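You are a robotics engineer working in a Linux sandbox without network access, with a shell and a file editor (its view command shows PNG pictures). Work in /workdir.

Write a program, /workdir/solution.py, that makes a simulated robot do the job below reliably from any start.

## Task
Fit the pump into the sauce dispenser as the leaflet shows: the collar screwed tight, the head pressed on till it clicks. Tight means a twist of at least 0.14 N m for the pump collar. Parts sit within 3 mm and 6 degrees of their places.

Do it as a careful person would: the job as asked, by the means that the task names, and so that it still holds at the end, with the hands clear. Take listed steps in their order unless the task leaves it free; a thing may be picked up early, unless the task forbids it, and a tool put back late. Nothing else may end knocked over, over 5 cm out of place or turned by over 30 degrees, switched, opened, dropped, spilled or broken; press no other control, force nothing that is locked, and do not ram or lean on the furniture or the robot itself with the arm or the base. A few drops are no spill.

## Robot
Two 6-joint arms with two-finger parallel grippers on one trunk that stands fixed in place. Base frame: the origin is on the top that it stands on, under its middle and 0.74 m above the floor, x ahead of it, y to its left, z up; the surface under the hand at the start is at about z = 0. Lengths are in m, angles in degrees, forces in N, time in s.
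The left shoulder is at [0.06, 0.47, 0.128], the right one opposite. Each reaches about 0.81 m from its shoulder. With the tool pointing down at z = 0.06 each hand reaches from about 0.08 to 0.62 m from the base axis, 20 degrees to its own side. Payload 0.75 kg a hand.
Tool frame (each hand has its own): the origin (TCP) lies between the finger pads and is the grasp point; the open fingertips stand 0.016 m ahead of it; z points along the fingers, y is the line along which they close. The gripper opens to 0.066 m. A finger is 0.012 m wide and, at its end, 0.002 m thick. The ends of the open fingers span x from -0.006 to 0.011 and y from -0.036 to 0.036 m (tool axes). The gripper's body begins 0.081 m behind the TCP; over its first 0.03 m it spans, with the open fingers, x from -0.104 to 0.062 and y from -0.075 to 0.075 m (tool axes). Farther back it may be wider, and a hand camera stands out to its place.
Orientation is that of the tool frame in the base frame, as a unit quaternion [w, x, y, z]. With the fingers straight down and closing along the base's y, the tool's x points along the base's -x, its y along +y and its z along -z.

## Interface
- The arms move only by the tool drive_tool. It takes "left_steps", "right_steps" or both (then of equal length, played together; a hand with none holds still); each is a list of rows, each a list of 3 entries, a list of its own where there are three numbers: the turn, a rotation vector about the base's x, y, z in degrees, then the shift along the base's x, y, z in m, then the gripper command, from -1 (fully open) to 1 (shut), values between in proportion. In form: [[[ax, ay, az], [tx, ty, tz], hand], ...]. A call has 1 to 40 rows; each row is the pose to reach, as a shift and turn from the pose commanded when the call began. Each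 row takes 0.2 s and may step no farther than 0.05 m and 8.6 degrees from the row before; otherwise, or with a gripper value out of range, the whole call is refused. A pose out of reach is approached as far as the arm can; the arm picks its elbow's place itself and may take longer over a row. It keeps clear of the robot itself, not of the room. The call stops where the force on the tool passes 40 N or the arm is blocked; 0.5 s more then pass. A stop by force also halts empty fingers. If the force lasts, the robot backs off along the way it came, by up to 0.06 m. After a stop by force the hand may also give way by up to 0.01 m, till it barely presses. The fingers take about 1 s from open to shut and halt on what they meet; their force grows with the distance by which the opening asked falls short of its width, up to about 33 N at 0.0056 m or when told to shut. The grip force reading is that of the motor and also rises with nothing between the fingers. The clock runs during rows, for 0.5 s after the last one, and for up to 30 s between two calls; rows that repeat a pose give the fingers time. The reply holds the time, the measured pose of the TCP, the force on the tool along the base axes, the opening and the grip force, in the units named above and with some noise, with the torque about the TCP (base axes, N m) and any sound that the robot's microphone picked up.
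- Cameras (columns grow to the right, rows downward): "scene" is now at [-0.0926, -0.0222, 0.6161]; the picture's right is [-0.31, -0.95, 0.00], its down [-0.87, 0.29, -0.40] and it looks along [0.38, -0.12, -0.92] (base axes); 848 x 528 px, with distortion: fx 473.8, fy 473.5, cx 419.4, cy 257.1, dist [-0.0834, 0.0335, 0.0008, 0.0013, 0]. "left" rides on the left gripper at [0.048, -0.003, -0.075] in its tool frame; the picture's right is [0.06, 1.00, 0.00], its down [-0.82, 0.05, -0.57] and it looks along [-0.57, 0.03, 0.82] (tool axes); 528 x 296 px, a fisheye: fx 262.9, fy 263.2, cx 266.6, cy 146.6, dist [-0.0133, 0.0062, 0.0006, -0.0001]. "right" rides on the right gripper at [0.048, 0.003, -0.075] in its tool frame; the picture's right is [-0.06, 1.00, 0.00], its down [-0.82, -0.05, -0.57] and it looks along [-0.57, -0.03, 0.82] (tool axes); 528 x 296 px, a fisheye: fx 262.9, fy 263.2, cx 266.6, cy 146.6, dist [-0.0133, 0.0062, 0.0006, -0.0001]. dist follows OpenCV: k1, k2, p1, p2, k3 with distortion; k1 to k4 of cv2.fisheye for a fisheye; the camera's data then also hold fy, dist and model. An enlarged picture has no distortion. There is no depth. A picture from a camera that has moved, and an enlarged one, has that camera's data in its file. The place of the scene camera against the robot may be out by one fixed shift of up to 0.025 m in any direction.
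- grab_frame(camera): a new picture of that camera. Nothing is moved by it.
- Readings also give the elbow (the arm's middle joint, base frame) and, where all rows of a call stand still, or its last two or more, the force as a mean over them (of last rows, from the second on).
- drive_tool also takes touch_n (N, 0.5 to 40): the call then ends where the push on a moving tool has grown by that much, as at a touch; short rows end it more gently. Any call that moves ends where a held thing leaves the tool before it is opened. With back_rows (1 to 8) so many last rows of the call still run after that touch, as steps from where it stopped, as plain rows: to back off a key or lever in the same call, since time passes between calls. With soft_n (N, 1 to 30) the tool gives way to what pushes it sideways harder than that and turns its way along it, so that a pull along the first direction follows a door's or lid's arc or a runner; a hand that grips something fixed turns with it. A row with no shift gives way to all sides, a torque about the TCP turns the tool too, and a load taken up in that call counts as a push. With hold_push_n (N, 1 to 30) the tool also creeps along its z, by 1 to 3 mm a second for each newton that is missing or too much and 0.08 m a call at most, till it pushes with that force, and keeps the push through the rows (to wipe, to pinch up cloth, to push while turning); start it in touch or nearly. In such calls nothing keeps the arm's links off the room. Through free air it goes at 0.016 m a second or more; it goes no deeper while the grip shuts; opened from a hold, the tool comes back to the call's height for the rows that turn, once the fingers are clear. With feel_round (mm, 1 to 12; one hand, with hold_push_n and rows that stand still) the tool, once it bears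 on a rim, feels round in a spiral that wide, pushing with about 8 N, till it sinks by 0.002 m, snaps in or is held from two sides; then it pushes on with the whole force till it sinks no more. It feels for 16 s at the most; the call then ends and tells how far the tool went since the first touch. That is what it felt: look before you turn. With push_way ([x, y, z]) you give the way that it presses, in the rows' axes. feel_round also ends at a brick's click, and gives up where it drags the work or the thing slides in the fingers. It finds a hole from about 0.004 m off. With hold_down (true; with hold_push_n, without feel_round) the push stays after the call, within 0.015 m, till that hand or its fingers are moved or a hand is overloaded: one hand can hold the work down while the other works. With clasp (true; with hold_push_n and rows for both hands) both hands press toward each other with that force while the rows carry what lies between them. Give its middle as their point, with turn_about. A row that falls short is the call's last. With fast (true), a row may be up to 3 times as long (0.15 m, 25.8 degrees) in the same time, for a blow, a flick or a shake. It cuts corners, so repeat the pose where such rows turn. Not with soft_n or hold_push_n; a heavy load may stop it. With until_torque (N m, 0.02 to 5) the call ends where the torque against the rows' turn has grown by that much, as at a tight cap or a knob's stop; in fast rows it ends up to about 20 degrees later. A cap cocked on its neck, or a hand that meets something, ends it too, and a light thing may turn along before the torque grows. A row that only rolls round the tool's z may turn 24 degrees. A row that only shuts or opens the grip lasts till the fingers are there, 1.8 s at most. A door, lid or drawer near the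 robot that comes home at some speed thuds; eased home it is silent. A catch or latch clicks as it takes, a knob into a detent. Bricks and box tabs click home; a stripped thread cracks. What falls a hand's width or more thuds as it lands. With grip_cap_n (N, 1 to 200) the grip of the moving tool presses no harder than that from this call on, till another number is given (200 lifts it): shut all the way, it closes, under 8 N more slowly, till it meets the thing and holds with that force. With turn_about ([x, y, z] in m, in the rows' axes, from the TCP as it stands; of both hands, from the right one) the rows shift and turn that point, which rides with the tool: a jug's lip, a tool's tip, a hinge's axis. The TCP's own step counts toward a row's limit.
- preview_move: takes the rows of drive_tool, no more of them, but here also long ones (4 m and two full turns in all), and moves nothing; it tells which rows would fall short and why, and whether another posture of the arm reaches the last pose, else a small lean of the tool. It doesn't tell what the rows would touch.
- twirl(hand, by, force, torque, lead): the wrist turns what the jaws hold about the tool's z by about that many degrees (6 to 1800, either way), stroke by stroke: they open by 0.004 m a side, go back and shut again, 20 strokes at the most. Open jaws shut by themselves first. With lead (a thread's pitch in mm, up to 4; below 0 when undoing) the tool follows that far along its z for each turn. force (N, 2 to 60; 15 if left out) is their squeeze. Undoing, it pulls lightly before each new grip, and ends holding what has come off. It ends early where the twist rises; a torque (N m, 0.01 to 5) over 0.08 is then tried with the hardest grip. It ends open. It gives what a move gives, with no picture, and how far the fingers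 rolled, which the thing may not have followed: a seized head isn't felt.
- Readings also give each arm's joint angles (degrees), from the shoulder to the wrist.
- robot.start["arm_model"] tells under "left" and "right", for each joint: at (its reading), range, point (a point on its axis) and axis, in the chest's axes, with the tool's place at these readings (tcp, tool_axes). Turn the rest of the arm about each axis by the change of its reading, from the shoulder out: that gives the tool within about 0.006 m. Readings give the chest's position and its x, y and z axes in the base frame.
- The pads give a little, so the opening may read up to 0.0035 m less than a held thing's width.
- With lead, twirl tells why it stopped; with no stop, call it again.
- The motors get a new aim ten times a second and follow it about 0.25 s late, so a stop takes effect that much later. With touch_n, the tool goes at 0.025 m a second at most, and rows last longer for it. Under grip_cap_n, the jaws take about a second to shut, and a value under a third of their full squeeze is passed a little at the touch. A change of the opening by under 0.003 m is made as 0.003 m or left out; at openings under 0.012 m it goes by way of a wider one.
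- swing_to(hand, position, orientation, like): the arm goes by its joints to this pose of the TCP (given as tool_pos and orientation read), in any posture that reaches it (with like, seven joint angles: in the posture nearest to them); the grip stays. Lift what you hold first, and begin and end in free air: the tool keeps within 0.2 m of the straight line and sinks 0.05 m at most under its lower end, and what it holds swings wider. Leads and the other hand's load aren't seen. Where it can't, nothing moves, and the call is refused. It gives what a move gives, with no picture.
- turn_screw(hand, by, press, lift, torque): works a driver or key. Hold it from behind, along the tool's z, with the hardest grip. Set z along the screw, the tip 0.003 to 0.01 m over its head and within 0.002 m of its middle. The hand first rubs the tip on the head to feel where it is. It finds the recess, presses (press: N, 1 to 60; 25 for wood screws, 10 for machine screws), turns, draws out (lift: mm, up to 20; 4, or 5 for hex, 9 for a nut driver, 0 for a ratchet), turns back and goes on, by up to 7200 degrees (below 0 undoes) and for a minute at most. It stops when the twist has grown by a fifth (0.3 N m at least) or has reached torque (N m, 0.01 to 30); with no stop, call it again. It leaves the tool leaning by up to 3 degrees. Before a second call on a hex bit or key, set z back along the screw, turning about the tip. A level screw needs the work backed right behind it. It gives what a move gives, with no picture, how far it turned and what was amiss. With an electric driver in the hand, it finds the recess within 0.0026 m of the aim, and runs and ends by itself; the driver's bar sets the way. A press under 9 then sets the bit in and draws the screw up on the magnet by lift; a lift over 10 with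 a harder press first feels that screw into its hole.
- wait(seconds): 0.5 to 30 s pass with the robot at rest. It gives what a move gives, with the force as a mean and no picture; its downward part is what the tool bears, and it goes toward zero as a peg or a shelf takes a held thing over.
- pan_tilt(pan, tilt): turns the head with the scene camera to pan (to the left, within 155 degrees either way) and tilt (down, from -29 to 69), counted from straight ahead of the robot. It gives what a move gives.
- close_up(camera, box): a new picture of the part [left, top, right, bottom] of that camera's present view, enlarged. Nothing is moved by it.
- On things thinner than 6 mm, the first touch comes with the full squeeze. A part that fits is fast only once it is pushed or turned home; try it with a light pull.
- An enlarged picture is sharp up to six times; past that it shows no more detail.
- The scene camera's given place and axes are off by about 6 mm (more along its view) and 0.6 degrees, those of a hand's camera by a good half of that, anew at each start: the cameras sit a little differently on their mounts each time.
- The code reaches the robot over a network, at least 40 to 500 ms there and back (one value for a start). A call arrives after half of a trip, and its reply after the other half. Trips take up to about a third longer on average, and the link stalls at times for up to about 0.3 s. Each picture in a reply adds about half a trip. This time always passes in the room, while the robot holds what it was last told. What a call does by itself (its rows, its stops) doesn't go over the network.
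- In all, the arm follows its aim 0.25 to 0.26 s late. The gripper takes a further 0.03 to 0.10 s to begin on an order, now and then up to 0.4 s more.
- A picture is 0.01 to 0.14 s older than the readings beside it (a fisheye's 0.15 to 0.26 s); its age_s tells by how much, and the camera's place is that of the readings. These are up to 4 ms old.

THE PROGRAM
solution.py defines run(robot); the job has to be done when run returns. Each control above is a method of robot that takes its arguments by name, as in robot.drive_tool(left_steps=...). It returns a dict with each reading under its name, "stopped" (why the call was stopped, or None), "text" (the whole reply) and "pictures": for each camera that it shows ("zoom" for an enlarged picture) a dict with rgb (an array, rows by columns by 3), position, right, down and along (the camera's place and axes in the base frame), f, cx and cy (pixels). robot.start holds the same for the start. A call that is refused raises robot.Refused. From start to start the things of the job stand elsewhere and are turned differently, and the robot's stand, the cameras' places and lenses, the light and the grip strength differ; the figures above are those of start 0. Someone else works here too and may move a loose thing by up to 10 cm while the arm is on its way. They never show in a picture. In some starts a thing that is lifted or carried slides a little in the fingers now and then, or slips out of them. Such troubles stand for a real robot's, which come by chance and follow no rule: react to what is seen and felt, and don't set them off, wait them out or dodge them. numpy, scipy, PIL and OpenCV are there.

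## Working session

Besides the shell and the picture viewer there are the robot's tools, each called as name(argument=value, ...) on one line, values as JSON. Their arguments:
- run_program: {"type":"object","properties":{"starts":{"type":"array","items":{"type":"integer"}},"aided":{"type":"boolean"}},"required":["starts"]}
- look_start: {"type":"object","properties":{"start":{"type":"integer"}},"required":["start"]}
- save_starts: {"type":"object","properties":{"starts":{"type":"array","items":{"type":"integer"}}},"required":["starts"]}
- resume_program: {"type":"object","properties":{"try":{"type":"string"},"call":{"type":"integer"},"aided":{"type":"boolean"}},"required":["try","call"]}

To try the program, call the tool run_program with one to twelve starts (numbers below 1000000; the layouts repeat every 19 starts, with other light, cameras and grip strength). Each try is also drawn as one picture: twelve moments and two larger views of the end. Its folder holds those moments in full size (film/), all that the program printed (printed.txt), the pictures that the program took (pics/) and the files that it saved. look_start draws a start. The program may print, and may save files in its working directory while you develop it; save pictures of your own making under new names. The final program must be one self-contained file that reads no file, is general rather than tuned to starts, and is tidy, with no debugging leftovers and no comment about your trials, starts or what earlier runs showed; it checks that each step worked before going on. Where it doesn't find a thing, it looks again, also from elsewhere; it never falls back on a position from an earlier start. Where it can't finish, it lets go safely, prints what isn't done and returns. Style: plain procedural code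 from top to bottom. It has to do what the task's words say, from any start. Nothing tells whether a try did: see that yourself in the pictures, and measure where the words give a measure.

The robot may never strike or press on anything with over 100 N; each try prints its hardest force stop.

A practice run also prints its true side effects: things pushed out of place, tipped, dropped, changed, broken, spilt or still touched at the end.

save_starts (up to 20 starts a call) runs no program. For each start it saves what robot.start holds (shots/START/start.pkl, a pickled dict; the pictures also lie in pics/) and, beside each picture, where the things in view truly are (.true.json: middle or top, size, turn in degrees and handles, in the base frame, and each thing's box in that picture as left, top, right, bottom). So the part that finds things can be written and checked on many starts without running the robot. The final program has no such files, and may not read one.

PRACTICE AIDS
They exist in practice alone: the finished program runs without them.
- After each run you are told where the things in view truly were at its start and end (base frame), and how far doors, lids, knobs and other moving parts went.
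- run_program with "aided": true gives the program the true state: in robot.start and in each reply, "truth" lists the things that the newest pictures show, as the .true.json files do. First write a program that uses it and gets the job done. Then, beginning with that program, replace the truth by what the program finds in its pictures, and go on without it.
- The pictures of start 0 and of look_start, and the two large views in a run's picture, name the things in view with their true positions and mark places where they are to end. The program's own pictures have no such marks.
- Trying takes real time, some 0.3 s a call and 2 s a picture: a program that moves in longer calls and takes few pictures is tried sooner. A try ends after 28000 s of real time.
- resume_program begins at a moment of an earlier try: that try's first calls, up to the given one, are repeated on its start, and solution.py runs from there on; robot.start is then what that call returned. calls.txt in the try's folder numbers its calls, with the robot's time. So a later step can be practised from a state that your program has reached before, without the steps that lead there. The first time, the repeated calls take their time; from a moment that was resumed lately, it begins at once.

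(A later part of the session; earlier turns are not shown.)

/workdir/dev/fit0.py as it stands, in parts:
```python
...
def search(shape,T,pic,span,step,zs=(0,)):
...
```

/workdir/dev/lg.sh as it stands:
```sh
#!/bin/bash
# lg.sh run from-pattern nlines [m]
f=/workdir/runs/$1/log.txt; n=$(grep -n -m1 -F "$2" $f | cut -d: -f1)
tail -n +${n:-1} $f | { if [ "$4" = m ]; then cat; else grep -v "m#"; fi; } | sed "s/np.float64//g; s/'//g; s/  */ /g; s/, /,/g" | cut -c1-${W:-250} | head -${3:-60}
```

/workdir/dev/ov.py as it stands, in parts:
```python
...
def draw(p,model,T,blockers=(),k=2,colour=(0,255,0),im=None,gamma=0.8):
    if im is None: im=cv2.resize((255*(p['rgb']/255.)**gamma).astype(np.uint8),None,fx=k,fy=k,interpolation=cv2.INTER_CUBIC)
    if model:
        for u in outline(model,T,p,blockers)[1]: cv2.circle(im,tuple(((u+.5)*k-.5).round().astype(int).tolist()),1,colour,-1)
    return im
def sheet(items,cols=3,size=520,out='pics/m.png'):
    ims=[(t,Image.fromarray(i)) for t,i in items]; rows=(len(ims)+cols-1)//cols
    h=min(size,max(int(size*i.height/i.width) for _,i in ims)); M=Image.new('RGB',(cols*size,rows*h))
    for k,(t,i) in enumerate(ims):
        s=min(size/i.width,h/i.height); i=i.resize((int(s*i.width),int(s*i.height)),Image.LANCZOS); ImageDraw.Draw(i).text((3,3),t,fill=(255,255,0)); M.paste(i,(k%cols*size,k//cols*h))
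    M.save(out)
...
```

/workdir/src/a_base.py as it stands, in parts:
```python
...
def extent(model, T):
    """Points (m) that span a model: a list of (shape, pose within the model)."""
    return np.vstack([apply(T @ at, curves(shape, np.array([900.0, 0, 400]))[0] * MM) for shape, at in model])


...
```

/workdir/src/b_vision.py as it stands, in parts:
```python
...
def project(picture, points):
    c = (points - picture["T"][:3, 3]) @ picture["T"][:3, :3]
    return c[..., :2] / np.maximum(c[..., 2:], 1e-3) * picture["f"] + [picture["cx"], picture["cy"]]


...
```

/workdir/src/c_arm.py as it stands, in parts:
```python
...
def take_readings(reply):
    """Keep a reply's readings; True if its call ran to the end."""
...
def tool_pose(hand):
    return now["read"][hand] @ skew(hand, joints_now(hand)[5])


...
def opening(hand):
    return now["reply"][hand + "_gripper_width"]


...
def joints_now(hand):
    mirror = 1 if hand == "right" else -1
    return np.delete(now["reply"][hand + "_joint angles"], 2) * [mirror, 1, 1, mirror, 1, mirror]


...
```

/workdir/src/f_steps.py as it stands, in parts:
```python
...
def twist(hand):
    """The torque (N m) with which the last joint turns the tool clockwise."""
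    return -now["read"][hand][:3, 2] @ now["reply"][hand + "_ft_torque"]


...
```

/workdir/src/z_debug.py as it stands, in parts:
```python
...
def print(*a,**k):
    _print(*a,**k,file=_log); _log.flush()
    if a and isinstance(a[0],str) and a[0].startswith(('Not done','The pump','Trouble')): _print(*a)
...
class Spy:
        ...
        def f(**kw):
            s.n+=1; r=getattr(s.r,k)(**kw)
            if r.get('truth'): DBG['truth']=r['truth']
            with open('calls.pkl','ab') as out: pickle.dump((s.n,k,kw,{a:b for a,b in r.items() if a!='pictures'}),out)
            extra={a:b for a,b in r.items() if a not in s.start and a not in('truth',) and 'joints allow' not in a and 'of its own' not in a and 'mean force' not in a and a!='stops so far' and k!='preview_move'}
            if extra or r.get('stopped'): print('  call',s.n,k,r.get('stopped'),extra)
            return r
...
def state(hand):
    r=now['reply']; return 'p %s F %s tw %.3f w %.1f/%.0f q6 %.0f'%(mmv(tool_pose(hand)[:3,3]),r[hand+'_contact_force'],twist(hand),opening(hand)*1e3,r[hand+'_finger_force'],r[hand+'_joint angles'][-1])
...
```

run_program(starts=[71,76,77,78,79,80,81,82,83,84,85,86])

```text
start 71: the program ran to its end; ended at 516 s after 358 calls; force stops 0; side effects: none; picture: runs/038_start71/film.png
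truly, at the start (base frame, m): sauce dispenser middle [0.354, -0.116, 0.06], turned 165.0 degrees; pump barrel middle [0.179, 0.088, 0.056], turned 138.0 degrees; pump spring middle [0.424, 0.136, 0.046], turned -70.0 degrees; pump plunger middle [0.445, 0.079, 0.055], turned -70.0 degrees; pump collar middle [0.16, -0.19, 0.019], turned 34.0 degrees; pump head middle [0.459, -0.338, 0.012], turned 154.0 degrees; pump parts block middle [0.424, 0.136, 0.018], turned -70.0 degrees; pump leaflet middle [0.661, 0.126, 0.133], turned -90.0 degrees
truly, at the end (base frame, m): sauce dispenser middle [0.354, -0.116, 0.06], turned 165.0 degrees; pump barrel middle [0.354, -0.116, 0.084], turned 131.0 degrees; pump spring middle [0.353, -0.117, 0.096], turned -99.0 degrees; pump plunger middle [0.354, -0.117, 0.145], turned -60.0 degrees; pump collar middle [0.354, -0.116, 0.125], turned -16.0 degrees; pump head middle [0.361, -0.09, 0.176], turned 166.0 degrees
The pump is fitted: the collar is tight and the head has clicked on.

start 76: the program ran to its end; ended at 490 s after 374 calls; force stops 0; side effects: none; picture: runs/038_start76/film.png
truly, at the start (base frame, m): sauce dispenser middle [0.205, -0.024, 0.06], turned -114.0 degrees; pump barrel middle [0.296, 0.135, 0.056], turned -8.0 degrees; pump spring middle [0.136, 0.194, 0.046], turned -64.0 degrees; pump plunger middle [0.162, 0.14, 0.055], turned -64.0 degrees; pump collar middle [0.17, -0.195, 0.019], turned 84.0 degrees; pump head middle [0.075, -0.256, 0.012], turned -94.0 degrees; pump leaflet middle [0.469, 0.251, 0.133], turned -80.0 degrees; pump parts block middle [0.136, 0.194, 0.018], turned -64.0 degrees
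truly, at the end (base frame, m): sauce dispenser middle [0.205, -0.024, 0.06], turned -114.0 degrees; pump barrel middle [0.205, -0.024, 0.084], turned -15.0 degrees; pump spring middle [0.206, -0.026, 0.096], turned -79.0 degrees; pump plunger middle [0.205, -0.024, 0.145], turned -82.0 degrees; pump collar middle [0.205, -0.024, 0.125], turned 146.0 degrees; pump head middle [0.18, -0.015, 0.177], turned -111.0 degrees; pump leaflet middle [0.469, 0.251, 0.133], turned -80.0 degrees
The pump is fitted: the collar is tight and the head has clicked on.

start 77: the program ran to its end; ended at 515 s after 377 calls; force stops 0; side effects: none; picture: runs/038_start77/film.png
truly, at the start (base frame, m): sauce dispenser middle [0.321, 0.011, 0.06], turned -87.0 degrees; pump barrel middle [0.391, 0.254, 0.056], turned 174.0 degrees; pump spring middle [0.335, 0.194, 0.046], turned -105.0 degrees; pump plunger middle [0.32, 0.136, 0.055], turned -105.0 degrees; pump collar middle [0.197, -0.374, 0.019], turned 153.0 degrees; pump head middle [0.304, -0.121, 0.012], turned -43.0 degrees; pump parts block middle [0.335, 0.194, 0.018], turned -105.0 degrees; pump leaflet middle [0.601, 0.182, 0.133], turned -90.0 degrees
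truly, at the end (base frame, m): sauce dispenser middle [0.321, 0.011, 0.06], turned -88.0 degrees; pump barrel middle [0.321, 0.011, 0.084], turned 146.0 degrees; pump spring middle [0.322, 0.01, 0.096], turned -111.0 degrees; pump plunger middle [0.321, 0.01, 0.145], turned -104.0 degrees; pump collar middle [0.321, 0.011, 0.125], turned -30.0 degrees; pump head middle [0.293, 0.008, 0.177], turned -85.0 degrees; pump parts block middle [0.335, 0.194, 0.018], turned -105.0 degrees
The pump is fitted: the collar is tight and the head has clicked on.

start 78: the program ran to its end; ended at 471 s after 363 calls; force stops 0; side effects: none; picture: runs/038_start78/film.png
truly, at the start (base frame, m): sauce dispenser middle [0.156, -0.06, 0.06], turned 52.0 degrees; pump barrel middle [0.027, 0.114, 0.056], turned 105.0 degrees; pump spring middle [0.243, 0.188, 0.046], turned -92.0 degrees; pump plunger middle [0.241, 0.128, 0.055], turned -92.0 degrees; pump collar middle [0.34, -0.136, 0.019], turned 126.0 degrees; pump head middle [0.119, -0.252, 0.012], turned 74.0 degrees; pump leaflet middle [0.424, 0.28, 0.133], turned -98.0 degrees; pump parts block middle [0.243, 0.188, 0.018], turned -92.0 degrees
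truly, at the end (base frame, m): sauce dispenser middle [0.156, -0.06, 0.06], turned 52.0 degrees; pump spring middle [0.156, -0.061, 0.096], turned -88.0 degrees; pump plunger middle [0.157, -0.06, 0.145], turned -82.0 degrees; pump collar middle [0.156, -0.06, 0.125], turned 138.0 degrees; pump head middle [0.178, -0.078, 0.177], turned 50.0 degrees; pump leaflet middle [0.424, 0.28, 0.133], turned -98.0 degrees; pump parts block middle [0.243, 0.188, 0.018], turned -92.0 degrees
The pump is fitted: the collar is tight and the head has clicked on.

start 79: the program ran to its end; ended at 503 s after 359 calls; force stops 0; side effects: none; picture: runs/038_start79/film.png
truly, at the start (base frame, m): sauce dispenser middle [0.2, -0.08, 0.06], turned 157.0 degrees; pump barrel middle [0.296, 0.26, 0.056], turned 175.0 degrees; pump spring middle [0.309, 0.144, 0.046], turned -66.0 degrees; pump plunger middle [0.333, 0.089, 0.055], turned -66.0 degrees; pump collar middle [0.345, -0.256, 0.019], turned 42.0 degrees; pump head middle [0.356, -0.387, 0.012], turned -18.0 degrees; pump parts block middle [0.309, 0.144, 0.018], turned -66.0 degrees; pump leaflet middle [0.529, 0.182, 0.133], turned -98.0 degrees
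truly, at the end (base frame, m): sauce dispenser middle [0.2, -0.08, 0.06], turned 157.0 degrees; pump barrel middle [0.201, -0.081, 0.084], turned 157.0 degrees; pump spring middle [0.202, -0.081, 0.096], turned -103.0 degrees; pump plunger middle [0.201, -0.081, 0.145], turned -67.0 degrees; pump collar middle [0.2, -0.08, 0.125], turned 30.0 degrees; pump head middle [0.212, -0.056, 0.176], turned 156.0 degrees; pump leaflet middle [0.529, 0.182, 0.133], turned -98.0 degrees
The pump is fitted: the collar is tight and the head has clicked on.

start 80: the program ran to its end; ended at 526 s after 365 calls; force stops 0; side effects: none; picture: runs/038_start80/film.png
truly, at the start (base frame, m): sauce dispenser middle [0.322, -0.124, 0.06], turned -54.0 degrees; pump barrel middle [0.147, -0.048, 0.056], turned -130.0 degrees; pump spring middle [0.292, 0.213, 0.046], turned -84.0 degrees; pump plunger middle [0.299, 0.153, 0.055], turned -84.0 degrees; pump collar middle [0.163, -0.137, 0.019], turned 80.0 degrees; pump head middle [0.349, -0.313, 0.012], turned 90.0 degrees; pump leaflet middle [0.517, 0.217, 0.133], turned -90.0 degrees; pump parts block middle [0.292, 0.213, 0.018], turned -84.0 degrees
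truly, at the end (base frame, m): sauce dispenser middle [0.322, -0.124, 0.06], turned -54.0 degrees; pump barrel middle [0.322, -0.124, 0.084], turned -152.0 degrees; pump spring middle [0.322, -0.126, 0.096], turned -82.0 degrees; pump plunger middle [0.322, -0.124, 0.145], turned -103.0 degrees; pump collar middle [0.322, -0.124, 0.125], turned 107.0 degrees; pump head middle [0.3, -0.141, 0.177], turned -52.0 degrees; pump parts block middle [0.292, 0.213, 0.018], turned -84.0 degrees; pump leaflet middle [0.517, 0.217, 0.133], turned -90.0 degrees
Trouble: the head is not where it was.
The pump is fitted: the collar is tight and the head has clicked on.

start 81: the program ran to its end; ended at 613 s after 396 calls; force stops 0; side effects: none; picture: runs/038_start81/film.png
truly, at the start (base frame, m): sauce dispenser middle [0.224, -0.083, 0.06], turned 137.0 degrees; pump barrel middle [-0.096, 0.036, 0.056], turned 48.0 degrees; pump spring middle [0.11, 0.141, 0.046], turned -103.0 degrees; pump plunger middle [0.097, 0.082, 0.055], turned -103.0 degrees; pump collar middle [0.045, -0.269, 0.019], turned -178.0 degrees; pump head middle [-0.078, -0.105, 0.012], turned -152.0 degrees; pump leaflet middle [0.379, 0.275, 0.133], turned -96.0 degrees
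truly, at the end (base frame, m): sauce dispenser middle [0.237, -0.088, 0.06], turned 134.0 degrees; pump spring middle [0.239, -0.088, 0.096], turned -114.0 degrees; pump plunger middle [0.237, -0.088, 0.145], turned -136.0 degrees; pump collar middle [0.237, -0.088, 0.125], turned 158.0 degrees; pump head middle [0.257, -0.069, 0.177], turned 134.0 degrees; pump leaflet middle [0.379, 0.275, 0.133], turned -96.0 degrees
Trouble: the dispenser is not where it was.
The pump is fitted: the collar is tight and the head has clicked on.

start 82: the program ran to its end; ended at 486 s after 364 calls; force stops 0; side effects: none; picture: runs/038_start82/film.png
truly, at the start (base frame, m): sauce dispenser middle [0.147, -0.078, 0.06], turned 164.0 degrees; pump barrel middle [0.151, 0.108, 0.056], turned 114.0 degrees; pump spring middle [0.074, 0.164, 0.046], turned -91.0 degrees; pump plunger middle [0.073, 0.104, 0.055], turned -91.0 degrees; pump collar middle [0.236, -0.221, 0.019], turned 71.0 degrees; pump head middle [0.03, -0.247, 0.012], turned -139.0 degrees; pump leaflet middle [0.387, 0.206, 0.133], turned -89.0 degrees
truly, at the end (base frame, m): sauce dispenser middle [0.147, -0.078, 0.06], turned 164.0 degrees; pump plunger middle [0.147, -0.078, 0.145], turned -76.0 degrees; pump collar middle [0.147, -0.078, 0.125], turned 29.0 degrees; pump head middle [0.155, -0.052, 0.176], turned 164.0 degrees; pump leaflet middle [0.387, 0.206, 0.133], turned -89.0 degrees
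The pump is fitted: the collar is tight and the head has clicked on.

start 83: the program ran to its end; ended at 648 s after 520 calls; force stops 0; side effects: none; picture: runs/038_start83/film.png
truly, at the start (base frame, m): sauce dispenser middle [0.367, 0.036, 0.06], turned -7.0 degrees; pump barrel middle [0.187, 0.454, 0.056], turned -32.0 degrees; pump spring middle [0.298, 0.238, 0.046], turned -93.0 degrees; pump plunger middle [0.295, 0.178, 0.055], turned -93.0 degrees; pump collar middle [0.536, -0.205, 0.019], turned -54.0 degrees; pump head middle [0.273, -0.135, 0.012], turned -119.0 degrees; pump parts block middle [0.298, 0.238, 0.018], turned -93.0 degrees; pump leaflet middle [0.58, 0.299, 0.133], turned -84.0 degrees
truly, at the end (base frame, m): sauce dispenser middle [0.365, 0.035, 0.06], turned -9.0 degrees; pump barrel middle [0.365, 0.035, 0.084], turned 153.0 degrees; pump spring middle [0.366, 0.036, 0.096], turned -94.0 degrees; pump plunger middle [0.365, 0.035, 0.145], turned -113.0 degrees; pump collar middle [0.365, 0.035, 0.125], turned -36.0 degrees; pump head middle [0.36, 0.008, 0.177], turned -10.0 degrees; pump parts block middle [0.297, 0.24, 0.018], turned -92.0 degrees; pump leaflet middle [0.58, 0.299, 0.133], turned -84.0 degrees
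Trouble: the part can't be centred.
Trouble: the head is not where it was.
The pump is fitted: the collar is tight and the head has clicked on.

start 84: the program ran to its end; ended at 712 s after 462 calls; force stops 0; side effects: none; picture: runs/038_start84/film.png
truly, at the start (base frame, m): sauce dispenser middle [0.355, 0.019, 0.06], turned 6.0 degrees; pump barrel middle [0.378, 0.216, 0.056], turned 52.0 degrees; pump spring middle [0.189, 0.153, 0.046], turned -80.0 degrees; pump plunger middle [0.199, 0.094, 0.055], turned -80.0 degrees; pump collar middle [0.236, -0.172, 0.019], turned -11.0 degrees; pump head middle [0.512, -0.186, 0.012], turned 76.0 degrees; pump parts block middle [0.189, 0.153, 0.018], turned -80.0 degrees; pump leaflet middle [0.556, 0.186, 0.133], turned -95.0 degrees
truly, at the end (base frame, m): sauce dispenser middle [0.355, 0.019, 0.06], turned 6.0 degrees; pump barrel middle [0.355, 0.019, 0.084], turned 38.0 degrees; pump spring middle [0.354, 0.02, 0.096], turned -91.0 degrees; pump plunger middle [0.355, 0.018, 0.145], turned -69.0 degrees; pump collar middle [0.355, 0.019, 0.125], turned -60.0 degrees; pump head middle [0.357, -0.009, 0.177], turned 4.0 degrees
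The pump is fitted: the collar is tight and the head has clicked on.

start 85: the program ran to its end; ended at 526 s after 392 calls; force stops 0; side effects: none; picture: runs/038_start85/film.png
truly, at the start (base frame, m): sauce dispenser middle [0.158, -0.059, 0.06], turned -82.0 degrees; pump barrel middle [0.183, 0.064, 0.056], turned 100.0 degrees; pump spring middle [0.228, 0.219, 0.046], turned -96.0 degrees; pump plunger middle [0.222, 0.159, 0.055], turned -96.0 degrees; pump collar middle [0.306, 0.008, 0.019], turned -15.0 degrees; pump head middle [0.242, -0.189, 0.012], turned 92.0 degrees; pump leaflet middle [0.479, 0.212, 0.133], turned -84.0 degrees; pump parts block middle [0.228, 0.219, 0.018], turned -96.0 degrees
truly, at the end (base frame, m): sauce dispenser middle [0.158, -0.059, 0.06], turned -82.0 degrees; pump barrel middle [0.159, -0.059, 0.084], turned 96.0 degrees; pump spring middle [0.16, -0.06, 0.096], turned -136.0 degrees; pump plunger middle [0.158, -0.06, 0.145], turned -112.0 degrees; pump collar middle [0.158, -0.059, 0.125], turned 24.0 degrees; pump head middle [0.131, -0.062, 0.177], turned -84.0 degrees; pump leaflet middle [0.479, 0.212, 0.133], turned -84.0 degrees; pump parts block middle [0.228, 0.219, 0.018], turned -96.0 degrees
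Trouble: the dispenser is not where it was.
The pump is fitted: the collar is tight and the head has clicked on.

start 86: the program ran to its end; ended at 507 s after 389 calls; force stops 0; side effects: none; picture: runs/038_start86/film.png
truly, at the start (base frame, m): sauce dispenser middle [0.227, -0.015, 0.06], turned 89.0 degrees; pump barrel middle [0.099, 0.305, 0.056], turned -109.0 degrees; pump spring middle [0.145, 0.204, 0.046], turned -73.0 degrees; pump plunger middle [0.163, 0.146, 0.055], turned -73.0 degrees; pump collar middle [0.433, -0.099, 0.019], turned 45.0 degrees; pump head middle [0.152, -0.208, 0.012], turned -10.0 degrees; pump leaflet middle [0.395, 0.337, 0.133], turned -99.0 degrees; pump parts block middle [0.145, 0.204, 0.018], turned -73.0 degrees
truly, at the end (base frame, m): sauce dispenser middle [0.227, -0.015, 0.06], turned 89.0 degrees; pump barrel middle [0.227, -0.016, 0.084], turned -111.0 degrees; pump spring middle [0.227, -0.016, 0.096], turned -44.0 degrees; pump plunger middle [0.227, -0.016, 0.145], turned -48.0 degrees; pump collar middle [0.227, -0.015, 0.125], turned 72.0 degrees; pump head middle [0.255, -0.017, 0.177], turned 88.0 degrees; pump leaflet middle [0.395, 0.337, 0.133], turned -99.0 degrees
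Trouble: the head is not where it was.
The pump is fitted: the collar is tight and the head has clicked on.
```

```bash
cd /workdir && cat > dev/tr.sh <<'EOF'
#!/bin/bash
# tr.sh run before after : context round each Trouble
grep -n -B${2:-10} -A${3:-3} "^Trouble" /workdir/runs/$1/log.txt | sed "s/np.float64//g; s/'//g; s/  */ /g; s/, /,/g" | cut -c1-${W:-210}
EOF
chmod +x dev/tr.sh; python3 -m dev.re2 038; dev/tr.sh 038_start81 26 12
```

```text
038_start71 ba:1.2 sp:1.0 pl:-2.6 co:0.9 | snaps 1 | trouble 0 | ['end real=1298 calls 358 t 515.8']
038_start76 ba:0.1 sp:-1.5 pl:-2.1 co:-0.1 | snaps 1 | trouble 0 | ['end real=1242 calls 374 t 489.7']
038_start77 ba:-0.1 sp:0.6 pl:0.6 co:-0.2 | snaps 1 | trouble 0 | ['end real=1295 calls 377 t 515.4']
038_start78 ba:-1.6 sp:0.6 pl:1.4 co:-1.1 | snaps 1 | trouble 0 | ['end real=1241 calls 363 t 471.3']
038_start79 ba:-1.9 sp:-1.2 pl:-0.3 co:0.4 | snaps 1 | trouble 0 | ['end real=1310 calls 359 t 503.1']
038_start80 ba:-2.0 sp:0.6 pl:1.2 co:-2.8 | snaps 1 | trouble 1 | ['end real=1272 calls 365 t 526.2']
038_start81 ba:-3.0 sp:-3.2 pl:-0.3 co:-2.7 | snaps 1 | trouble 1 | ['end real=1435 calls 396 t 612.7']
038_start82 ba:-1.8 sp:-1.5 pl:1.4 co:-0.3 | snaps 1 | trouble 0 | ['end real=1271 calls 364 t 486.2']
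038_start83 ba:-2.4 sp:-2.7 pl:-2.2 co:-0.6 | snaps 1 | trouble 2 | ['end real=1603 calls 520 t 647.6']
038_start84 ba:-1.6 sp:13.8/14.9/15.4/-0.1 pl:-2.0 co:-2.7 | snaps 1 | trouble 0 | ['end real=1682 calls 462 t 711.9']
038_start85 ba:0.9 sp:0.5 pl:-2.8 co:-3.2 | snaps 1 | trouble 1 | ['end real=1276 calls 392 t 525.6']
038_start86 ba:-1.5 sp:-1.0 pl:-0.8 co:-3.2 | snaps 1 | trouble 1 | ['end real=1268 calls 389 t 506.7']
212- < stroke_plans [] [(2.0689655172413794,right,0,np.int64(440),290)]
213-> check_hand [right] call 237 t=310 real=681
214- m#105 right disp+barr+plun+coll q 0.56 d [-1.2,-0.3,-1.1] rot [-0.1,0.4,0.5] t=322 (0.8s)
215- < see_dispenser [right,0.028] skew [2.1,-6.7,-2.3] [ 0.4 0.9 -3.1] p [225.0,-85.0,191.0] F [5.3,13.6,3.6] tw -0.047 w 65.9/0 q6 -145
216- m#106 right disp+barr+plun+coll q 0.60 d [0.6,-0.0,0.4] rot [0.2,-0.2,-0.1] t=324 (0.5s)
217- < see_dispenser [right,0.006] skew [1.5,-6.5,-1.9] [ 0.3 1.2 -3.3] p [224.8,-83.9,178.9] F [5.4,13.4,3.8] tw 0.000 w 65.9/0 q6 -146
218- m#107 right coll q 0.69 d [-0.0,0.2,0.3] rot [0.2,0.2,-0.0] t=324 (0.3s)
219- < see_part [right,collar] (rel [0.2,-0.2,115.3] tilt [-0.3 0. ] yaw -0.0,None)
220- < roll [right,3] p [224.8,-82.7,144.0] F [-4.3,-10.5,-3.3] tw 0.023 w 65.9/0 q6 -143
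221- m#108 right disp+barr+plun+coll q 0.57 d [-0.2,-0.7,-0.1] rot [-0.1,0.2,-0.1] t=358 (0.6s)
222- < see_dispenser [right,0.006] skew [1.4,-6.1,-2.0] [ 0.4 1. -3.4] p [225.3,-84.3,140.9] F [-1.6,-4.8,-1.2] tw -0.020 w 65.6/0 q6 -146
223- m#109 right coll q 0.65 d [0.0,0.0,0.0] rot [0.2,-0.0,-0.0] t=358 (0.4s)
224- < see_part [right,collar] (rel [-0.0,-0.0,112.9] tilt [-0.1 0.1] yaw -0.0,None)
225- < roll [right,3] p [224.8,-83.8,142.4] F [-1.1,-1.5,-6.2] tw 0.043 w 65.6/0 q6 -144
226- m#110 right disp+barr+plun+coll q 0.59 d [0.4,0.3,-0.2] rot [-0.0,-0.1,0.0] t=386 (0.6s)
227- < see_dispenser [right,0.006] skew [1.8,-6.0,-2.3] [ 0.3 1. -3.4] p [225.3,-84.2,142.0] F [-1.0,-3.2,-5.4] tw -0.039 w 65.9/0 q6 -146
228- m#111 right coll q 0.66 d [0.1,-0.0,-0.1] rot [0.2,-0.1,-0.0] t=386 (0.4s)
229- < see_part [right,collar] (rel [-0.1,-0.0,110.3] tilt [-0. 0.2] yaw -0.0,None)
230- < roll [right,3] p [224.8,-85.2,138.0] F [1.0,4.7,4.8] tw 0.018 w 65.9/0 q6 -143
231- m#112 right disp+barr+plun+coll q 0.59 d [-0.1,-0.1,0.1] rot [0.1,0.0,0.0] t=422 (0.6s)
232- < see_dispenser [right,0.006] skew [1.5,-5.9,-2.1] [ 0.4 1. -3.4] p [224.2,-82.2,136.0] F [-1.8,-5.2,-1.4] tw -0.040 w 65.9/0 q6 -146
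233- m#113 right coll q 0.63 d [0.2,0.0,0.2] rot [0.2,-0.1,-0.0] t=422 (0.3s)
234- < see_part [right,collar] (rel [-0.1,-0.1,108.1] tilt [-0. 0.2] yaw -0.0,None)
235- < roll [right,3] p [225.9,-83.4,137.9] F [1.5,3.3,-4.2] tw -0.022 w 65.9/0 q6 -143
236- call 288 drive_tool stopped in row 40 (right hand): the torque grew by the amount asked; the commanded pose is now the measured one {stopped in row 40 (right hand): the torque grew by the amount asked; the
237- m#114 right disp+barr+plun+coll q 0.24 d [7.3,-7.0,-4.9] rot [-1.3,0.5,-2.0] t=452 (0.6s)
238:Trouble: the dispenser is not where it was.
239-> back_off [] call 292 t=452 real=1048
240-> screw_collar [] call 295 t=457 real=1059
241- m#115 scene leaf q 0.73 d [1.7,1.0,-2.1] rot [1.0,-0.1,0.0] t=464 (0.2s)
242- m#116 scene disp+barr+plun+coll q 0.62 d [12.1,-4.7,0.6] rot [-0.1,-0.6,-2.7] t=464 (0.7s)
243- m#117 scene bloc q 0.99 d [0.1,0.1,-0.3] rot [0.0,-0.3,0.0] t=464 (0.4s)
244- m#118 scene head q 0.80 d [0.0,-0.0,-0.2] rot [-0.1,-0.5,0.0] t=464 (0.3s)
245- < survey [] {leaflet: [378.7,277.1,0.0,-96],dispenser: [237.7,-88.4,0.0,134],block: [110.4,140.0,0.0,-102],head: [-65.7,-128.9,0.0,-152]}
246- < stroke_plans [] [((2.857142857142857),right,0,np.int64(720),210)]
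247-> check_hand [right] call 301 t=464 real=1082
248- m#119 right disp+barr+plun+coll q 0.61 d [-0.7,1.9,0.9] rot [-0.2,-0.2,0.2] t=471 (0.9s)
249- < see_dispenser [right,0.03] skew [3.9,-8.2,-1.5] [ 0.2 0.9 -3. ] p [207.4,-138.2,268.3] F [1.0,1.9,4.9] tw -0.005 w 65.9/0 q6 13
250- m#120 right disp+barr+plun+coll q 0.53 d [0.7,-1.3,-0.6] rot [0.1,-0.1,-0.3] t=477 (0.8s)
```

```bash
cd /workdir && dev/tr.sh 038_start85 12 8; echo; dev/tr.sh 038_start80 4 1; echo;  dev/tr.sh 038_start86 4 1
```

```text
210- m#99 right disp+barr+plun+coll q 0.47 d [-0.3,0.1,-0.2] rot [0.1,0.1,0.2] t=334 (0.6s)
211- < see_dispenser [right,0.006] skew [-7.0,1.4,1.0] [ 1.8 -1.1 -3.1] p [159.3,-57.7,138.3] F [-0.3,-3.7,1.1] tw -0.014 w 65.6/0 q6 -140
212- m#100 right coll q 0.60 d [0.2,0.1,0.1] rot [0.3,-0.2,-0.0] t=334 (0.4s)
213- < see_part [right,collar] (rel [-0.1,0.2,111.1] tilt [ 0.3 -0.3] yaw -0.0,None)
214- < roll [right,3] p [158.7,-55.0,142.1] F [0.1,1.9,-4.4] tw 0.021 w 65.6/0 q6 -138
215- m#101 right disp+barr+plun+coll q 0.45 d [-0.4,-0.1,-0.2] rot [-0.0,0.2,-0.1] t=363 (0.6s)
216- < see_dispenser [right,0.006] skew [-7.1,1.5,0.9] [ 2. -1.1 -3.1] p [156.6,-55.6,136.6] F [-2.2,-9.0,-2.5] tw -0.002 w 65.4/0 q6 -140
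217- m#102 right coll q 0.60 d [0.1,0.1,-0.1] rot [0.2,-0.4,-0.0] t=363 (0.5s)
218- < see_part [right,collar] (rel [-0.1,0.1,108.6] tilt [ 0.1 -0.4] yaw -0.0,None)
219- < roll [right,3] p [159.2,-57.7,136.5] F [2.8,10.2,0.4] tw -0.021 w 65.4/0 q6 -138
220- call 286 drive_tool stopped in row 35 (right hand): the torque grew by the amount asked; the commanded pose is now the measured one {stopped in row 35 (right hand): the torque grew by the amount asked; the
221- m#103 right disp+barr+plun+coll q 0.42 d [0.4,0.5,0.4] rot [0.2,0.1,0.0] t=389 (0.5s)
222:Trouble: the dispenser is not where it was.
223-> back_off [] call 289 t=389 real=918
224-> screw_collar [] call 293 t=394 real=925
225- m#104 scene leaf q 0.77 d [1.7,0.7,-1.8] rot [0.9,0.3,-0.0] t=401 (0.2s)
226- m#105 scene disp+barr+plun+coll q 0.59 d [0.8,-0.0,-1.7] rot [0.3,-0.0,-0.0] t=401 (0.8s)
227- m#106 scene bloc q 0.98 d [0.8,0.6,-1.5] rot [-0.1,-0.1,-0.0] t=401 (0.3s)
228- m#107 scene head q 0.84 d [0.8,-0.4,-1.4] rot [-0.2,-0.3,0.0] t=401 (0.3s)
229- < survey [] {leaflet: [473.3,220.6,0.0,-82],dispenser: [159.0,-55.8,0.0,-81],block: [223.8,222.3,0.0,-95],head: [217.7,-186.0,0.0,92]}
230- < stroke_plans [] [(5.583333333333333,left,8,np.int64(440),160)]

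257- < within_reach [right] True
258- < best_grip [head] (right,24,[18.0,11.0,122.0,23.0,61.0,-130.0])
259-> check_hand [right] call 307 t=432 real=1014
260- m#118 right head q 0.05 d [1.4,1.2,1.4] rot [0.0,-0.3,1.6] t=442 (0.7s)
261:Trouble: the head is not where it was.
262-> back_off [] call 310 t=442 real=1026

250- < within_reach [right] True
251- < best_grip [head] (right,12,[77.0,1.0,134.0,-15.0,37.0,51.0])
252-> check_hand [right] call 322 t=417 real=1028
253- m#116 right head q 0.05 d [-0.7,-0.8,3.0] rot [0.1,-0.1,1.4] t=424 (0.5s)
254:Trouble: the head is not where it was.
255-> back_off [] call 325 t=424 real=1038
```

```bash
cd /workdir && cat > dev/re6.py <<'EOF'
from dev.st import *
import os,glob,re
for run in sorted(os.listdir('runs')):
    if run[:3] not in sys.argv[1:]: continue
    ns_=sorted(int(f.split('_')[-1][:-4]) for f in glob.glob(f'runs/{run}/state_*.pkl'))
    if len(ns_)<6: continue
    C=state(run,ns_[4]); tot=0; tw=[]
    for n in range(ns_[4],ns_[5]):
        k,kw,r=C[n]
        if k!='drive_tool': continue
        h='left' if 'left_steps' in kw else 'right'
        if kw.get('grip_cap_n')==8: take_readings(r); T0=tool_pose(h); q0=joints_now(h)[5]; f0=r[h+'_finger_force']
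        if 'until_torque' in kw:
            qa=joints_now(h)[5]; take_readings(r); T=tool_pose(h); d=(T[:3,3]-T0[:3,3])*1e3; tot+=joints_now(h)[5]-qa
            if r.get('stopped'):
                row=int(re.search(r'row (\d+)',r['stopped']).group(1))
                print(run,n,h[0],'row',row,'/',len(kw[h+'_steps']),'total %.0f'%tot,'moved in tool',(T[:3,:3].T@d).round(1),'w %.1f/%.0f'%(opening(h)*1e3,r[h+'_finger_force']),'tw %.2f'%twist(h),'F',r[h+'_contact_force'],'free tw',np.round(tw,2))
            else: tw.append(twist(h))
EOF
python3 -m dev.re6 037 038 | cut -c1-200
```

```text
037_start58 314 l row 16 / 26 total 1143 moved in tool [ 1.9 -0.1  2.4] w 51.6/8 tw -0.27 F [-5.7, 11.3, 0.2] free tw [0.03 0.04 0.12 0.06 0.06 0.01]
037_start61 298 r row 34 / 40 total 1090 moved in tool [ 1.7 -0.6  7.2] w 52.6/6 tw -0.23 F [-2.2, -2.4, 0.9] free tw [0.09 0.06 0.1  0.08 0.02 0.05]
037_start63 298 r row 31 / 40 total 1074 moved in tool [ 0.9 -0.3  7. ] w 52.6/5 tw -0.18 F [-0.8, -0.9, -0.3] free tw [0.   0.03 0.04 0.05 0.05 0.05]
037_start64 278 l row 37 / 40 total 1110 moved in tool [14.  -2.3  6.1] w 48.5/4 tw 0.05 F [-2.9, 2.8, -5.2] free tw [0.05 0.09 0.01 0.02 0.07 0.02]
037_start65 337 l row 17 / 21 total 1117 moved in tool [5.3 0.5 1.1] w 52.1/6 tw -0.12 F [4.8, -6.5, 5.1] free tw [0.06 0.01 0.08 0.08 0.04 0.01 0.07]
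037_start69 287 r row 34 / 40 total 1091 moved in tool [-2.9  1.   2.2] w 51.7/8 tw -0.27 F [0.3, -0.2, -0.3] free tw [0.02 0.09 0.08 0.07 0.1  0.09]
037_start70 314 r row 37 / 40 total 1105 moved in tool [10.7 -0.9  1.8] w 50.0/5 tw -0.04 F [1.5, 1.9, 1.0] free tw [0.08 0.06 0.03 0.   0.06 0.1 ]
037_start72 322 r row 32 / 40 total 1081 moved in tool [ 0.6 -0.2  3. ] w 51.7/7 tw -0.30 F [-2.7, -4.2, -0.6] free tw [0.06 0.05 0.02 0.05 0.07 0.07]
037_start73 292 r row 32 / 40 total 1078 moved in tool [ 1.  -0.4  7.7] w 52.2/5 tw -0.17 F [-2.6, -5.8, -0.1] free tw [0.02 0.08 0.08 0.04 0.04 0.06]
037_start74 307 r row 33 / 40 total 1086 moved in tool [ 0.9 -0.3  3.1] w 52.0/9 tw -0.21 F [-2.8, -3.5, -0.5] free tw [0.07 0.06 0.07 0.03 0.03 0.07]
037_start75 270 r row 35 / 40 total 1093 moved in tool [ 0.2 -1.  15.2] w 51.8/7 tw -0.23 F [2.1, 9.5, 4.9] free tw [0.09 0.06 0.08 0.08 0.03 0.05]
038_start71 283 r row 33 / 40 total 1079 moved in tool [ 2.8 -1.1  5.7] w 51.6/8 tw -0.24 F [2.7, 5.1, 1.2] free tw [0.06 0.07 0.03 0.04 0.05 0.02]
038_start76 292 r row 33 / 40 total 1077 moved in tool [-0.3 -0.2  3.9] w 51.8/8 tw -0.11 F [-1.7, -3.7, 0.5] free tw [0.05 0.03 0.02 0.02 0.03 0.08]
038_start77 301 l row 33 / 40 total 1087 moved in tool [1.9 0.2 1.2] w 51.9/9 tw -0.25 F [-6.0, 10.3, -0.2] free tw [0.06 0.05 0.03 0.03 0.09 0.13]
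038_start78 285 r row 34 / 40 total 1090 moved in tool [-0.3  0.2  2.8] w 51.5/8 tw -0.27 F [-0.4, 0.1, -0.3] free tw [0.03 0.01 0.08 0.04 0.02 0.04]
038_start79 281 r row 33 / 40 total 1091 moved in tool [-0.6  0.1  2.5] w 52.4/9 tw -0.21 F [-1.0, 0.4, 0.4] free tw [ 0.06 -0.    0.04  0.08  0.06  0.03]
038_start80 279 r row 34 / 40 total 1092 moved in tool [ 0.4 -0.1  3.7] w 51.7/8 tw -0.22 F [-1.0, -2.2, 0.4] free tw [0.05 0.05 0.01 0.09 0.   0.08]
038_start81 288 r row 40 / 40 total 1138 moved in tool [7.3 3.5 5.6] w 47.8/3 tw 0.10 F [2.3, 2.4, -4.3] free tw [0.07 0.04 0.01 0.03 0.07 0.11]
038_start81 316 r row 20 / 31 total 1272 moved in tool [-0.6  0.3  3.6] w 52.1/7 tw -0.24 F [0.4, 2.4, 2.3] free tw [0.07 0.04 0.01 0.03 0.07 0.11]
038_start82 289 r row 37 / 40 total 1112 moved in tool [4.5 0.1 5.9] w 51.6/9 tw -0.24 F [-0.7, -1.9, -2.7] free tw [ 0.01 -0.01  0.02  0.06  0.07  0.03]
038_start83 395 l row 33 / 40 total 1083 moved in tool [-2.3  1.9  4.1] w 51.7/6 tw -0.14 F [-2.0, 1.0, -0.4] free tw [0.1  0.06 0.03 0.08 0.03 0.05]
038_start84 376 l row 20 / 21 total 1136 moved in tool [1.2 1.2 1.3] w 51.7/7 tw -0.19 F [-1.0, 1.6, 0.7] free tw [0.09 0.04 0.05 0.08 0.07 0.05 0.05]
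038_start85 286 r row 35 / 40 total 1102 moved in tool [-2.7  2.3  5. ] w 51.5/8 tw -0.31 F [-0.5, -0.3, 0.6] free tw [-0.01  0.03  0.06  0.03  0.04  0.07]
038_start85 316 l row 3 / 23 total 1105 moved in tool [1.1 0.3 0.1] w 51.8/5 tw -0.08 F [-1.6, 15.0, -6.3] free tw [-0.01  0.03  0.06  0.03  0.04  0.07]
038_start86 301 r row 32 / 40 total 1076 moved in tool [-0.2  0.   4.3] w 52.4/9 tw -0.24 F [-3.3, -5.8, 0.3] free tw [0.01 0.08 0.03 0.05 0.05 0.05]
```

```bash
cd /workdir && grep -n "^Trouble\|^> \|survey" runs/038_start83/log.txt | sed "s/np.float64//g; s/'//g; s/  */ /g; s/, /,/g" | cut -c1-230 | head -50 | grep -v "let_go\|check_hand\|inspect" ; dev/tr.sh 038_start83 30 2 | grep -v "m#" | head -22
```

```text
5:> fit_part [barrel] call 7 t=7 real=17
14: < survey [] {leaflet: [588.9,303.0,0.0,-82],dispenser: [370.6,36.0,0.0,-7],block: [301.6,239.5,0.0,87],collar: [538.6,-206.3,0.0,0],head: [298.3,-148.2,0.0,-119],barrel: [191.4,458.4,0.0,0],plunger: [298.1,178.7,26.0,87],sprin
15:> bring [barrel] call 16 t=7 real=41
16:> take [barrel] call 16 t=7 real=41
42:> sink [barrel,195] call 58 t=64 real=168
63:> fit_part [spring] call 73 t=82 real=219
71: < survey [] {leaflet: [589.0,303.1,0.0,-82],dispenser: [370.7,35.7,0.0,-7],block: [301.6,239.5,0.0,87],collar: [538.5,-206.2,0.0,0],head: [298.3,-148.2,0.0,-119],plunger: [298.1,178.7,26.0,87],spring: [301.6,239.4,26.0,87]}
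72:> bring [spring] call 82 t=86 real=241
73:> take [spring] call 82 t=86 real=241
89:> sink [spring,105] call 114 t=121 real=302
105:> fit_part [plunger] call 125 t=134 real=333
112: < survey [] {leaflet: [589.0,303.1,0.0,-82],dispenser: [370.4,35.7,0.0,-7],block: [301.4,240.9,0.0,87],collar: [538.5,-206.2,0.0,0],head: [298.3,-148.2,0.0,-119],plunger: [298.0,180.1,26.0,87]}
113:> bring [plunger] call 133 t=139 real=353
114:> take [plunger] call 133 t=139 real=353
132:> sink [plunger,75] call 171 t=181 real=436
148:> fit_part [collar] call 181 t=193 real=467
154: < survey [] {leaflet: [589.0,303.1,0.0,-82],dispenser: [370.5,35.4,0.0,-7],block: [301.3,241.0,0.0,87],collar: [538.5,-206.3,0.0,0],head: [298.3,-148.2,0.0,-119]}
155:> bring [collar] call 188 t=198 real=483
156:> take [collar] call 188 t=198 real=483
191:Trouble: the part cant be centred.
192:> back_off [] call 262 t=278 real=648
193:> fit_part [collar] call 263 t=280 real=653
198: < survey [] {leaflet: [589.0,303.1,0.0,-82],dispenser: [370.5,35.4,0.0,-7],block: [301.3,241.0,0.0,87],head: [298.3,-148.2,0.0,-119]}
199:> bring [collar] call 269 t=285 real=675
227:> sink [collar,15] call 328 t=346 real=835
241:> screw_collar [] call 336 t=354 real=864
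246: < survey [] {leaflet: [589.0,303.0,0.0,-82],dispenser: [370.4,35.7,0.0,-7],block: [301.3,241.0,0.0,87],head: [298.3,-148.2,0.0,-119]}
286:> fit_head [] call 416 t=507 real=1282
291: < survey [] {leaflet: [589.0,303.1,0.0,-82],dispenser: [367.6,34.2,0.0,-9],block: [301.3,241.0,0.0,87],head: [298.3,-148.2,0.0,-119]}
292:> find_label [] call 422 t=512 real=1297
299:> bring [head] call 426 t=519 real=1309
300:> take [head] call 426 t=519 real=1309
308:Trouble: the head is not where it was.
309:> back_off [] call 435 t=536 real=1335
310:> fit_head [] call 437 t=539 real=1338
315: < survey [] {leaflet: [589.0,303.1,0.0,-82],dispenser: [367.6,34.2,0.0,-9],block: [301.3,241.0,0.0,87],head: [232.3,-89.0,0.0,-123]}
161- < see_dispenser [right,0.03] skew [-5.0,3.6,-3.7] [-1.5 -3.3 0.2] p [328.7,-27.8,252.9] F [-6.2,-8.0,-2.5] tw 0.006 w 66.0/0 q6 -2
165- < close_in [collar,right] err [1.5,-0.4,1.3] [ 0.4 -0. -0.3] p [536.1,-202.5,31.2] F [3.9,2.9,-0.3] tw 0.050 w 51.5/31 q6 -0
169- < see_dispenser [right,0.025] rel [-12.7,-40.8,202.4] tilt [-1.6 -1.4] yaw 45.2 skew [-4.5,5.1,-3.7] [-1. -3.4 0.1] p [351.5,-4.8,232.9] F [1.3,1.3,-6.2] tw 0.027 w 51.2/30 q6 -12
172- < see_dispenser [right,0.005] rel [2.2,-0.3,186.3] tilt [ 0.4 -0.6] yaw 45.4 skew [-5.3,3.2,-4.9] [-1.8 -3.3 -0.2] p [372.5,33.9,216.8] F [5.7,8.2,6.9] tw 0.010 w 51.2/30 q6 -10
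175- < see_dispenser [right,0.005] rel [0.2,0.0,182.5] tilt [-0.2 -0.1] yaw 45.0 skew [-4.9,3.3,-4.1] [-1.9 -3.4 -0.3] p [370.2,34.7,213.1] F [1.3,2.7,1.9] tw 0.026 w 51.2/30 q6 -10
178- < see_dispenser [right,0.005] rel [0.5,1.1,149.6] tilt [-0.1 0.1] yaw 44.4 skew [-5.5,3.3,-4.2] [-1.5 -3. 0.2] p [370.7,35.7,180.2] F [-11.1,-18.4,-6.2] tw 0.028 w 51.2/31 q6 -10
181- < see_dispenser [right,0.005] rel [0.1,-2.7,143.8] tilt [ 0. -0.1] yaw 45.1 skew [-5.0,3.1,-3.9] [-1.7 -3.6 -0. ] p [369.8,31.9,174.4] F [-8.6,-13.7,-6.5] tw 0.024 w 51.2/30 q6 -10
184- < see_dispenser [right,0.005] rel [0.7,1.1,147.1] tilt [0.1 0.5] yaw 44.4 skew [-5.7,3.5,-4.2] [-1.5 -2.9 0.3] p [371.0,36.0,177.7] F [4.8,9.0,2.9] tw 0.014 w 51.2/30 q6 -10
187- < see_dispenser [right,0.005] rel [1.2,0.7,148.9] tilt [-0.3 -0.6] yaw 45.0 skew [-5.9,3.5,-4.1] [-1.5 -2.9 0.4] p [371.2,35.0,179.6] F [3.9,5.1,3.0] tw 0.071 w 51.2/30 q6 -11
190- < see_dispenser [right,0.005] rel [-0.2,0.4,142.9] tilt [-0.1 0.2] yaw 45.0 skew [-6.0,3.9,-4.1] [-1.2 -3. 0.3] p [369.9,35.2,173.5] F [12.1,19.6,4.9] tw -0.030 w 51.2/30 q6 -11
191:Trouble: the part cant be centred.
192-> back_off [] call 262 t=278 real=648
193-> fit_part [collar] call 263 t=280 real=653
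--
278- < roll [left,1.5] p [370.4,37.3,133.4] F [11.7,-16.5,1.8] tw 0.250 w 51.7/12 q6 141
279- < roll [left,1.5] p [370.5,37.3,133.4] F [11.5,-15.9,2.3] tw 0.251 w 51.7/12 q6 139
280- < roll [left,1.5] p [370.5,37.3,133.4] F [11.8,-16.8,2.6] tw 0.279 w 51.7/12 q6 138
282- < see_dispenser [left,0.006] skew [-5.4,9.4,2.9] [-3.2 1.3 -2.4] p [369.4,36.2,184.7] F [-11.3,16.5,-7.1] tw -0.037 w 65.8/0 q6 137
284- < see_part [left,collar] (rel [0.0,-0.3,106.6] tilt [0.3 0.3] yaw -0.0,None)
285- < attempt [] (True,)
286-> fit_head [] call 416 t=507 real=1282
291- < survey [] {leaflet: [589.0,303.1,0.0,-82],dispenser: [367.6,34.2,0.0,-9],block: [301.3,241.0,0.0,87],head: [298.3,-148.2,0.0,-119]}
```

```bash
cd /workdir && W=190 dev/lg.sh 038_start84 "take ['spring']" 75 m | grep -v "bear_down\|disp+barr"
```

```text
> take [spring] call 75 t=96 real=236
 < within_reach [right] True
 < best_grip [spring] (right,24,[77.0,46.0,53.0,4.0,58.0,-9.0])
> check_hand [right] call 76 t=96 real=239
 < see_dispenser [right,0.03] skew [4.4,-6.0,-2.0] [-2. 0.8 -0.3] p [317.4,-56.5,251.6] F [-4.6,-7.2,-4.1] tw 0.014 w 66.0/0 q6 -2
 m#35 right spri q 0.60 d [-0.1,1.9,-2.0] rot [-0.1,-0.1,0.0] t=112 (0.5s)
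 m#36 right spri q 0.57 d [0.1,-0.0,-0.2] rot [-0.1,-0.0,0.0] t=118 (0.2s)
 m#37 right spri q 0.48 d [0.3,-0.0,-0.2] rot [0.0,0.1,-0.0] t=122 (0.1s)
 < close_in [spring,right] err [-0.2,-1.0,-0.8] [-0.3 -0.1 -0.1] p [188.3,153.6,62.0] F [6.2,21.4,1.5] tw -0.027 w 18.5/33 q6 -5
 m#38 right spri q 0.41 d [-0.8,-0.0,0.3] rot [0.3,-0.1,-0.0] t=129 (0.1s)
 m#39 right spri q 0.42 d [0.4,1.5,-1.8] rot [-0.5,0.8,0.0] t=133 (0.2s)
 < see_dispenser [right,0.025] rel [19.3,37.0,166.1] tilt [-1.5 0.4] yaw 74.5 skew [4.4,-6.7,-1.8] [-2.3 0.8 -0. ] p [339.4,-23.5,206.0] F [9.9,15.0,3.5] tw 0.003 w 18.5/33 q6 -6
 m#41 right spri q 0.42 d [0.6,1.4,-0.7] rot [0.1,-0.1,-0.0] t=143 (0.2s)
 < see_dispenser [right,0.005] rel [-1.0,-1.3,146.8] tilt [0.5 0.2] yaw 75.0 skew [4.5,-7.2,-2.4] [-2.1 0.6 -0.2] p [354.2,15.1,187.4] F [-2.8,-4.0,-2.1] tw -0.001 w 18.5/33 q6 -5
 m#43 right spri q 0.40 d [0.1,0.2,-0.2] rot [-0.1,0.0,0.0] t=146 (0.2s)
 < see_dispenser [right,0.005] rel [0.3,0.4,145.9] tilt [-0.1 -0.2] yaw 75.2 skew [5.1,-6.8,-2.7] [-2.1 0.5 -0.3] p [353.3,13.5,186.7] F [-5.3,-8.5,-3.5] tw -0.071 w 18.5/33 q6 -6
> sink [spring,75] call 108 t=146 real=323
 < lower [right] err [0.0,-0.7,13.8] p [353.5,13.1,177.6] F [-8.0,-12.9,-3.8] tw -0.038 w 18.5/33 q6 -5
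 m#45 right spri q 0.39 d [-0.1,0.0,0.7] rot [-0.3,0.2,0.0] t=157 (0.2s)
 < see_dispenser [right,0.005] rel [0.4,0.6,137.5] tilt [-1.1 -1.8] yaw 74.6 skew [4.1,-6.4,-2.3] [-1.8 1. 0. ] p [353.7,14.2,177.7] F [-8.0,-12.9,-3.8] tw -0.038 w 18.5/33 q6 -5
 m#47 right spri q 0.42 d [-0.1,-0.5,0.2] rot [-0.6,0.0,0.0] t=164 (0.2s)
 < see_dispenser [right,0.005] rel [-0.4,0.4,147.4] tilt [-0. -0.4] yaw 75.0 skew [3.7,-6.6,-2.5] [-1.8 0.9 -0.1] p [354.0,13.5,187.3] F [3.9,4.8,-3.6] tw -0.068 w 18.5/33 q6 -6
 < lower [right] err [-0.2,-0.3,14.9] p [353.4,13.3,177.7] F [-6.3,-11.1,-0.7] tw 0.007 w 18.5/32 q6 -6
 m#49 right spri q 0.35 d [-0.2,-0.3,-0.1] rot [-0.1,0.4,-0.0] t=176 (0.2s)
 < see_dispenser [right,0.005] rel [0.8,1.2,137.5] tilt [-1.1 -0.8] yaw 74.8 skew [3.7,-6.7,-2.4] [-1.7 1.1 0.1] p [353.5,13.2,177.6] F [-6.3,-11.1,-0.7] tw 0.007 w 18.5/32 q6 -6
 m#51 right spri q 0.37 d [-0.3,-0.4,0.5] rot [0.1,0.1,-0.0] t=184 (0.2s)
 < see_dispenser [right,0.005] rel [0.3,0.8,147.5] tilt [-0.3 0. ] yaw 75.0 skew [3.6,-6.9,-2.1] [-1.9 1.1 0.1] p [353.7,13.4,187.0] F [-2.2,-3.7,-5.5] tw 0.023 w 18.5/33 q6 -6
 m#53 right spri q 0.39 d [0.2,0.1,-2.3] rot [-0.9,0.2,0.0] t=192 (0.2s)
 < see_dispenser [right,0.005] rel [0.4,-0.0,143.5] tilt [-0.3 -0.8] yaw 75.1 skew [3.9,-6.7,-2.4] [-1.9 1.1 0.1] p [353.2,14.2,185.4] F [7.5,12.9,2.3] tw -0.022 w 18.5/33 q6 -6
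 < lower [right] err [-1.9,-3.8,15.4] p [351.4,9.8,180.2] F [-2.9,-3.3,-3.8] tw 0.043 w 18.5/33 q6 -6
 m#55 right spri q 0.38 d [0.2,-0.5,-2.4] rot [-0.2,0.0,0.0] t=203 (0.2s)
 < see_dispenser [right,0.005] rel [3.0,4.8,136.0] tilt [-1.1 -1.8] yaw 75.0 skew [3.5,-6.4,-2.4] [-1.8 1.2 0.1] p [351.4,10.2,180.3] F [-2.9,-3.3,-3.8] tw 0.043 w 18.5/33 q6 -6
 m#57 right spri q 0.34 d [0.1,1.7,-0.8] rot [0.1,0.4,0.0] t=212 (0.2s)
 < see_dispenser [right,0.005] rel [0.0,-2.6,146.6] tilt [-0.2 0. ] yaw 75.0 skew [2.8,-6.6,-3.1] [-1.6 1.4 0. ] p [352.6,14.7,191.6] F [-2.3,-3.9,-6.2] tw 0.023 w 18.5/33 q6 -6
 m#59 right spri q 0.34 d [0.5,0.7,-0.4] rot [0.1,-0.3,-0.0] t=217 (0.2s)
 < see_dispenser [right,0.005] rel [-0.2,-0.9,145.0] tilt [0.6 0.3] yaw 74.9 skew [3.1,-6.3,-2.3] [-1.7 1.3 0. ] p [352.1,12.2,190.4] F [0.8,1.6,1.0] tw -0.023 w 18.5/33 q6 -6
 m#61 right spri q 0.36 d [0.3,0.6,-0.3] rot [0.2,-0.2,0.0] t=221 (0.2s)
 < see_dispenser [right,0.005] rel [-0.3,-0.3,145.7] tilt [0.4 0. ] yaw 75.0 skew [3.5,-6.5,-2.2] [-1.6 1.3 0. ] p [352.2,11.4,191.4] F [1.0,2.4,4.5] tw -0.056 w 18.5/33 q6 -6
 < lower [right] err [0.1,0.7,-0.1] p [352.4,11.8,168.7] F [2.2,4.1,5.0] tw 0.060 w 18.5/34 q6 -6
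 m#63 right spri q 0.38 d [-0.2,-1.4,0.6] rot [0.0,0.0,0.0] t=228 (0.1s)
```

```bash
cd /workdir && cat > dev/ovc.py <<'EOF'
from dev.ov import *
# cropped overlays: cols size run n...
cols,size=int(sys.argv[1]),int(sys.argv[2]); items=[]
for a in sys.argv[3:]:
    if 'start' in a: run=a; continue
    d,p=rec(run,int(a)); k=3
    px=project(p,extent(d['model'],d['U'])); c=(px.min(0)+px.max(0))/2; h=np.ptp(px,axis=0).max()*0.62
    im=draw(p,d['model'],d['U'],d['blockers'],k=k)
    x0,y0=np.maximum((c-h)*k,0).astype(int); x1,y1=((c+h)*k).astype(int)
    items.append(('%s #%s q=%.2f %dpx'%(run,a,d['q'],2*h),np.ascontiguousarray(im[y0:y1,x0:x1])))
sheet(items,cols,size)
EOF
python3 -m dev.ovc 3 430 038_start84 37 38 39 41 43 45 53 55 61
```

```text
(no output)
```

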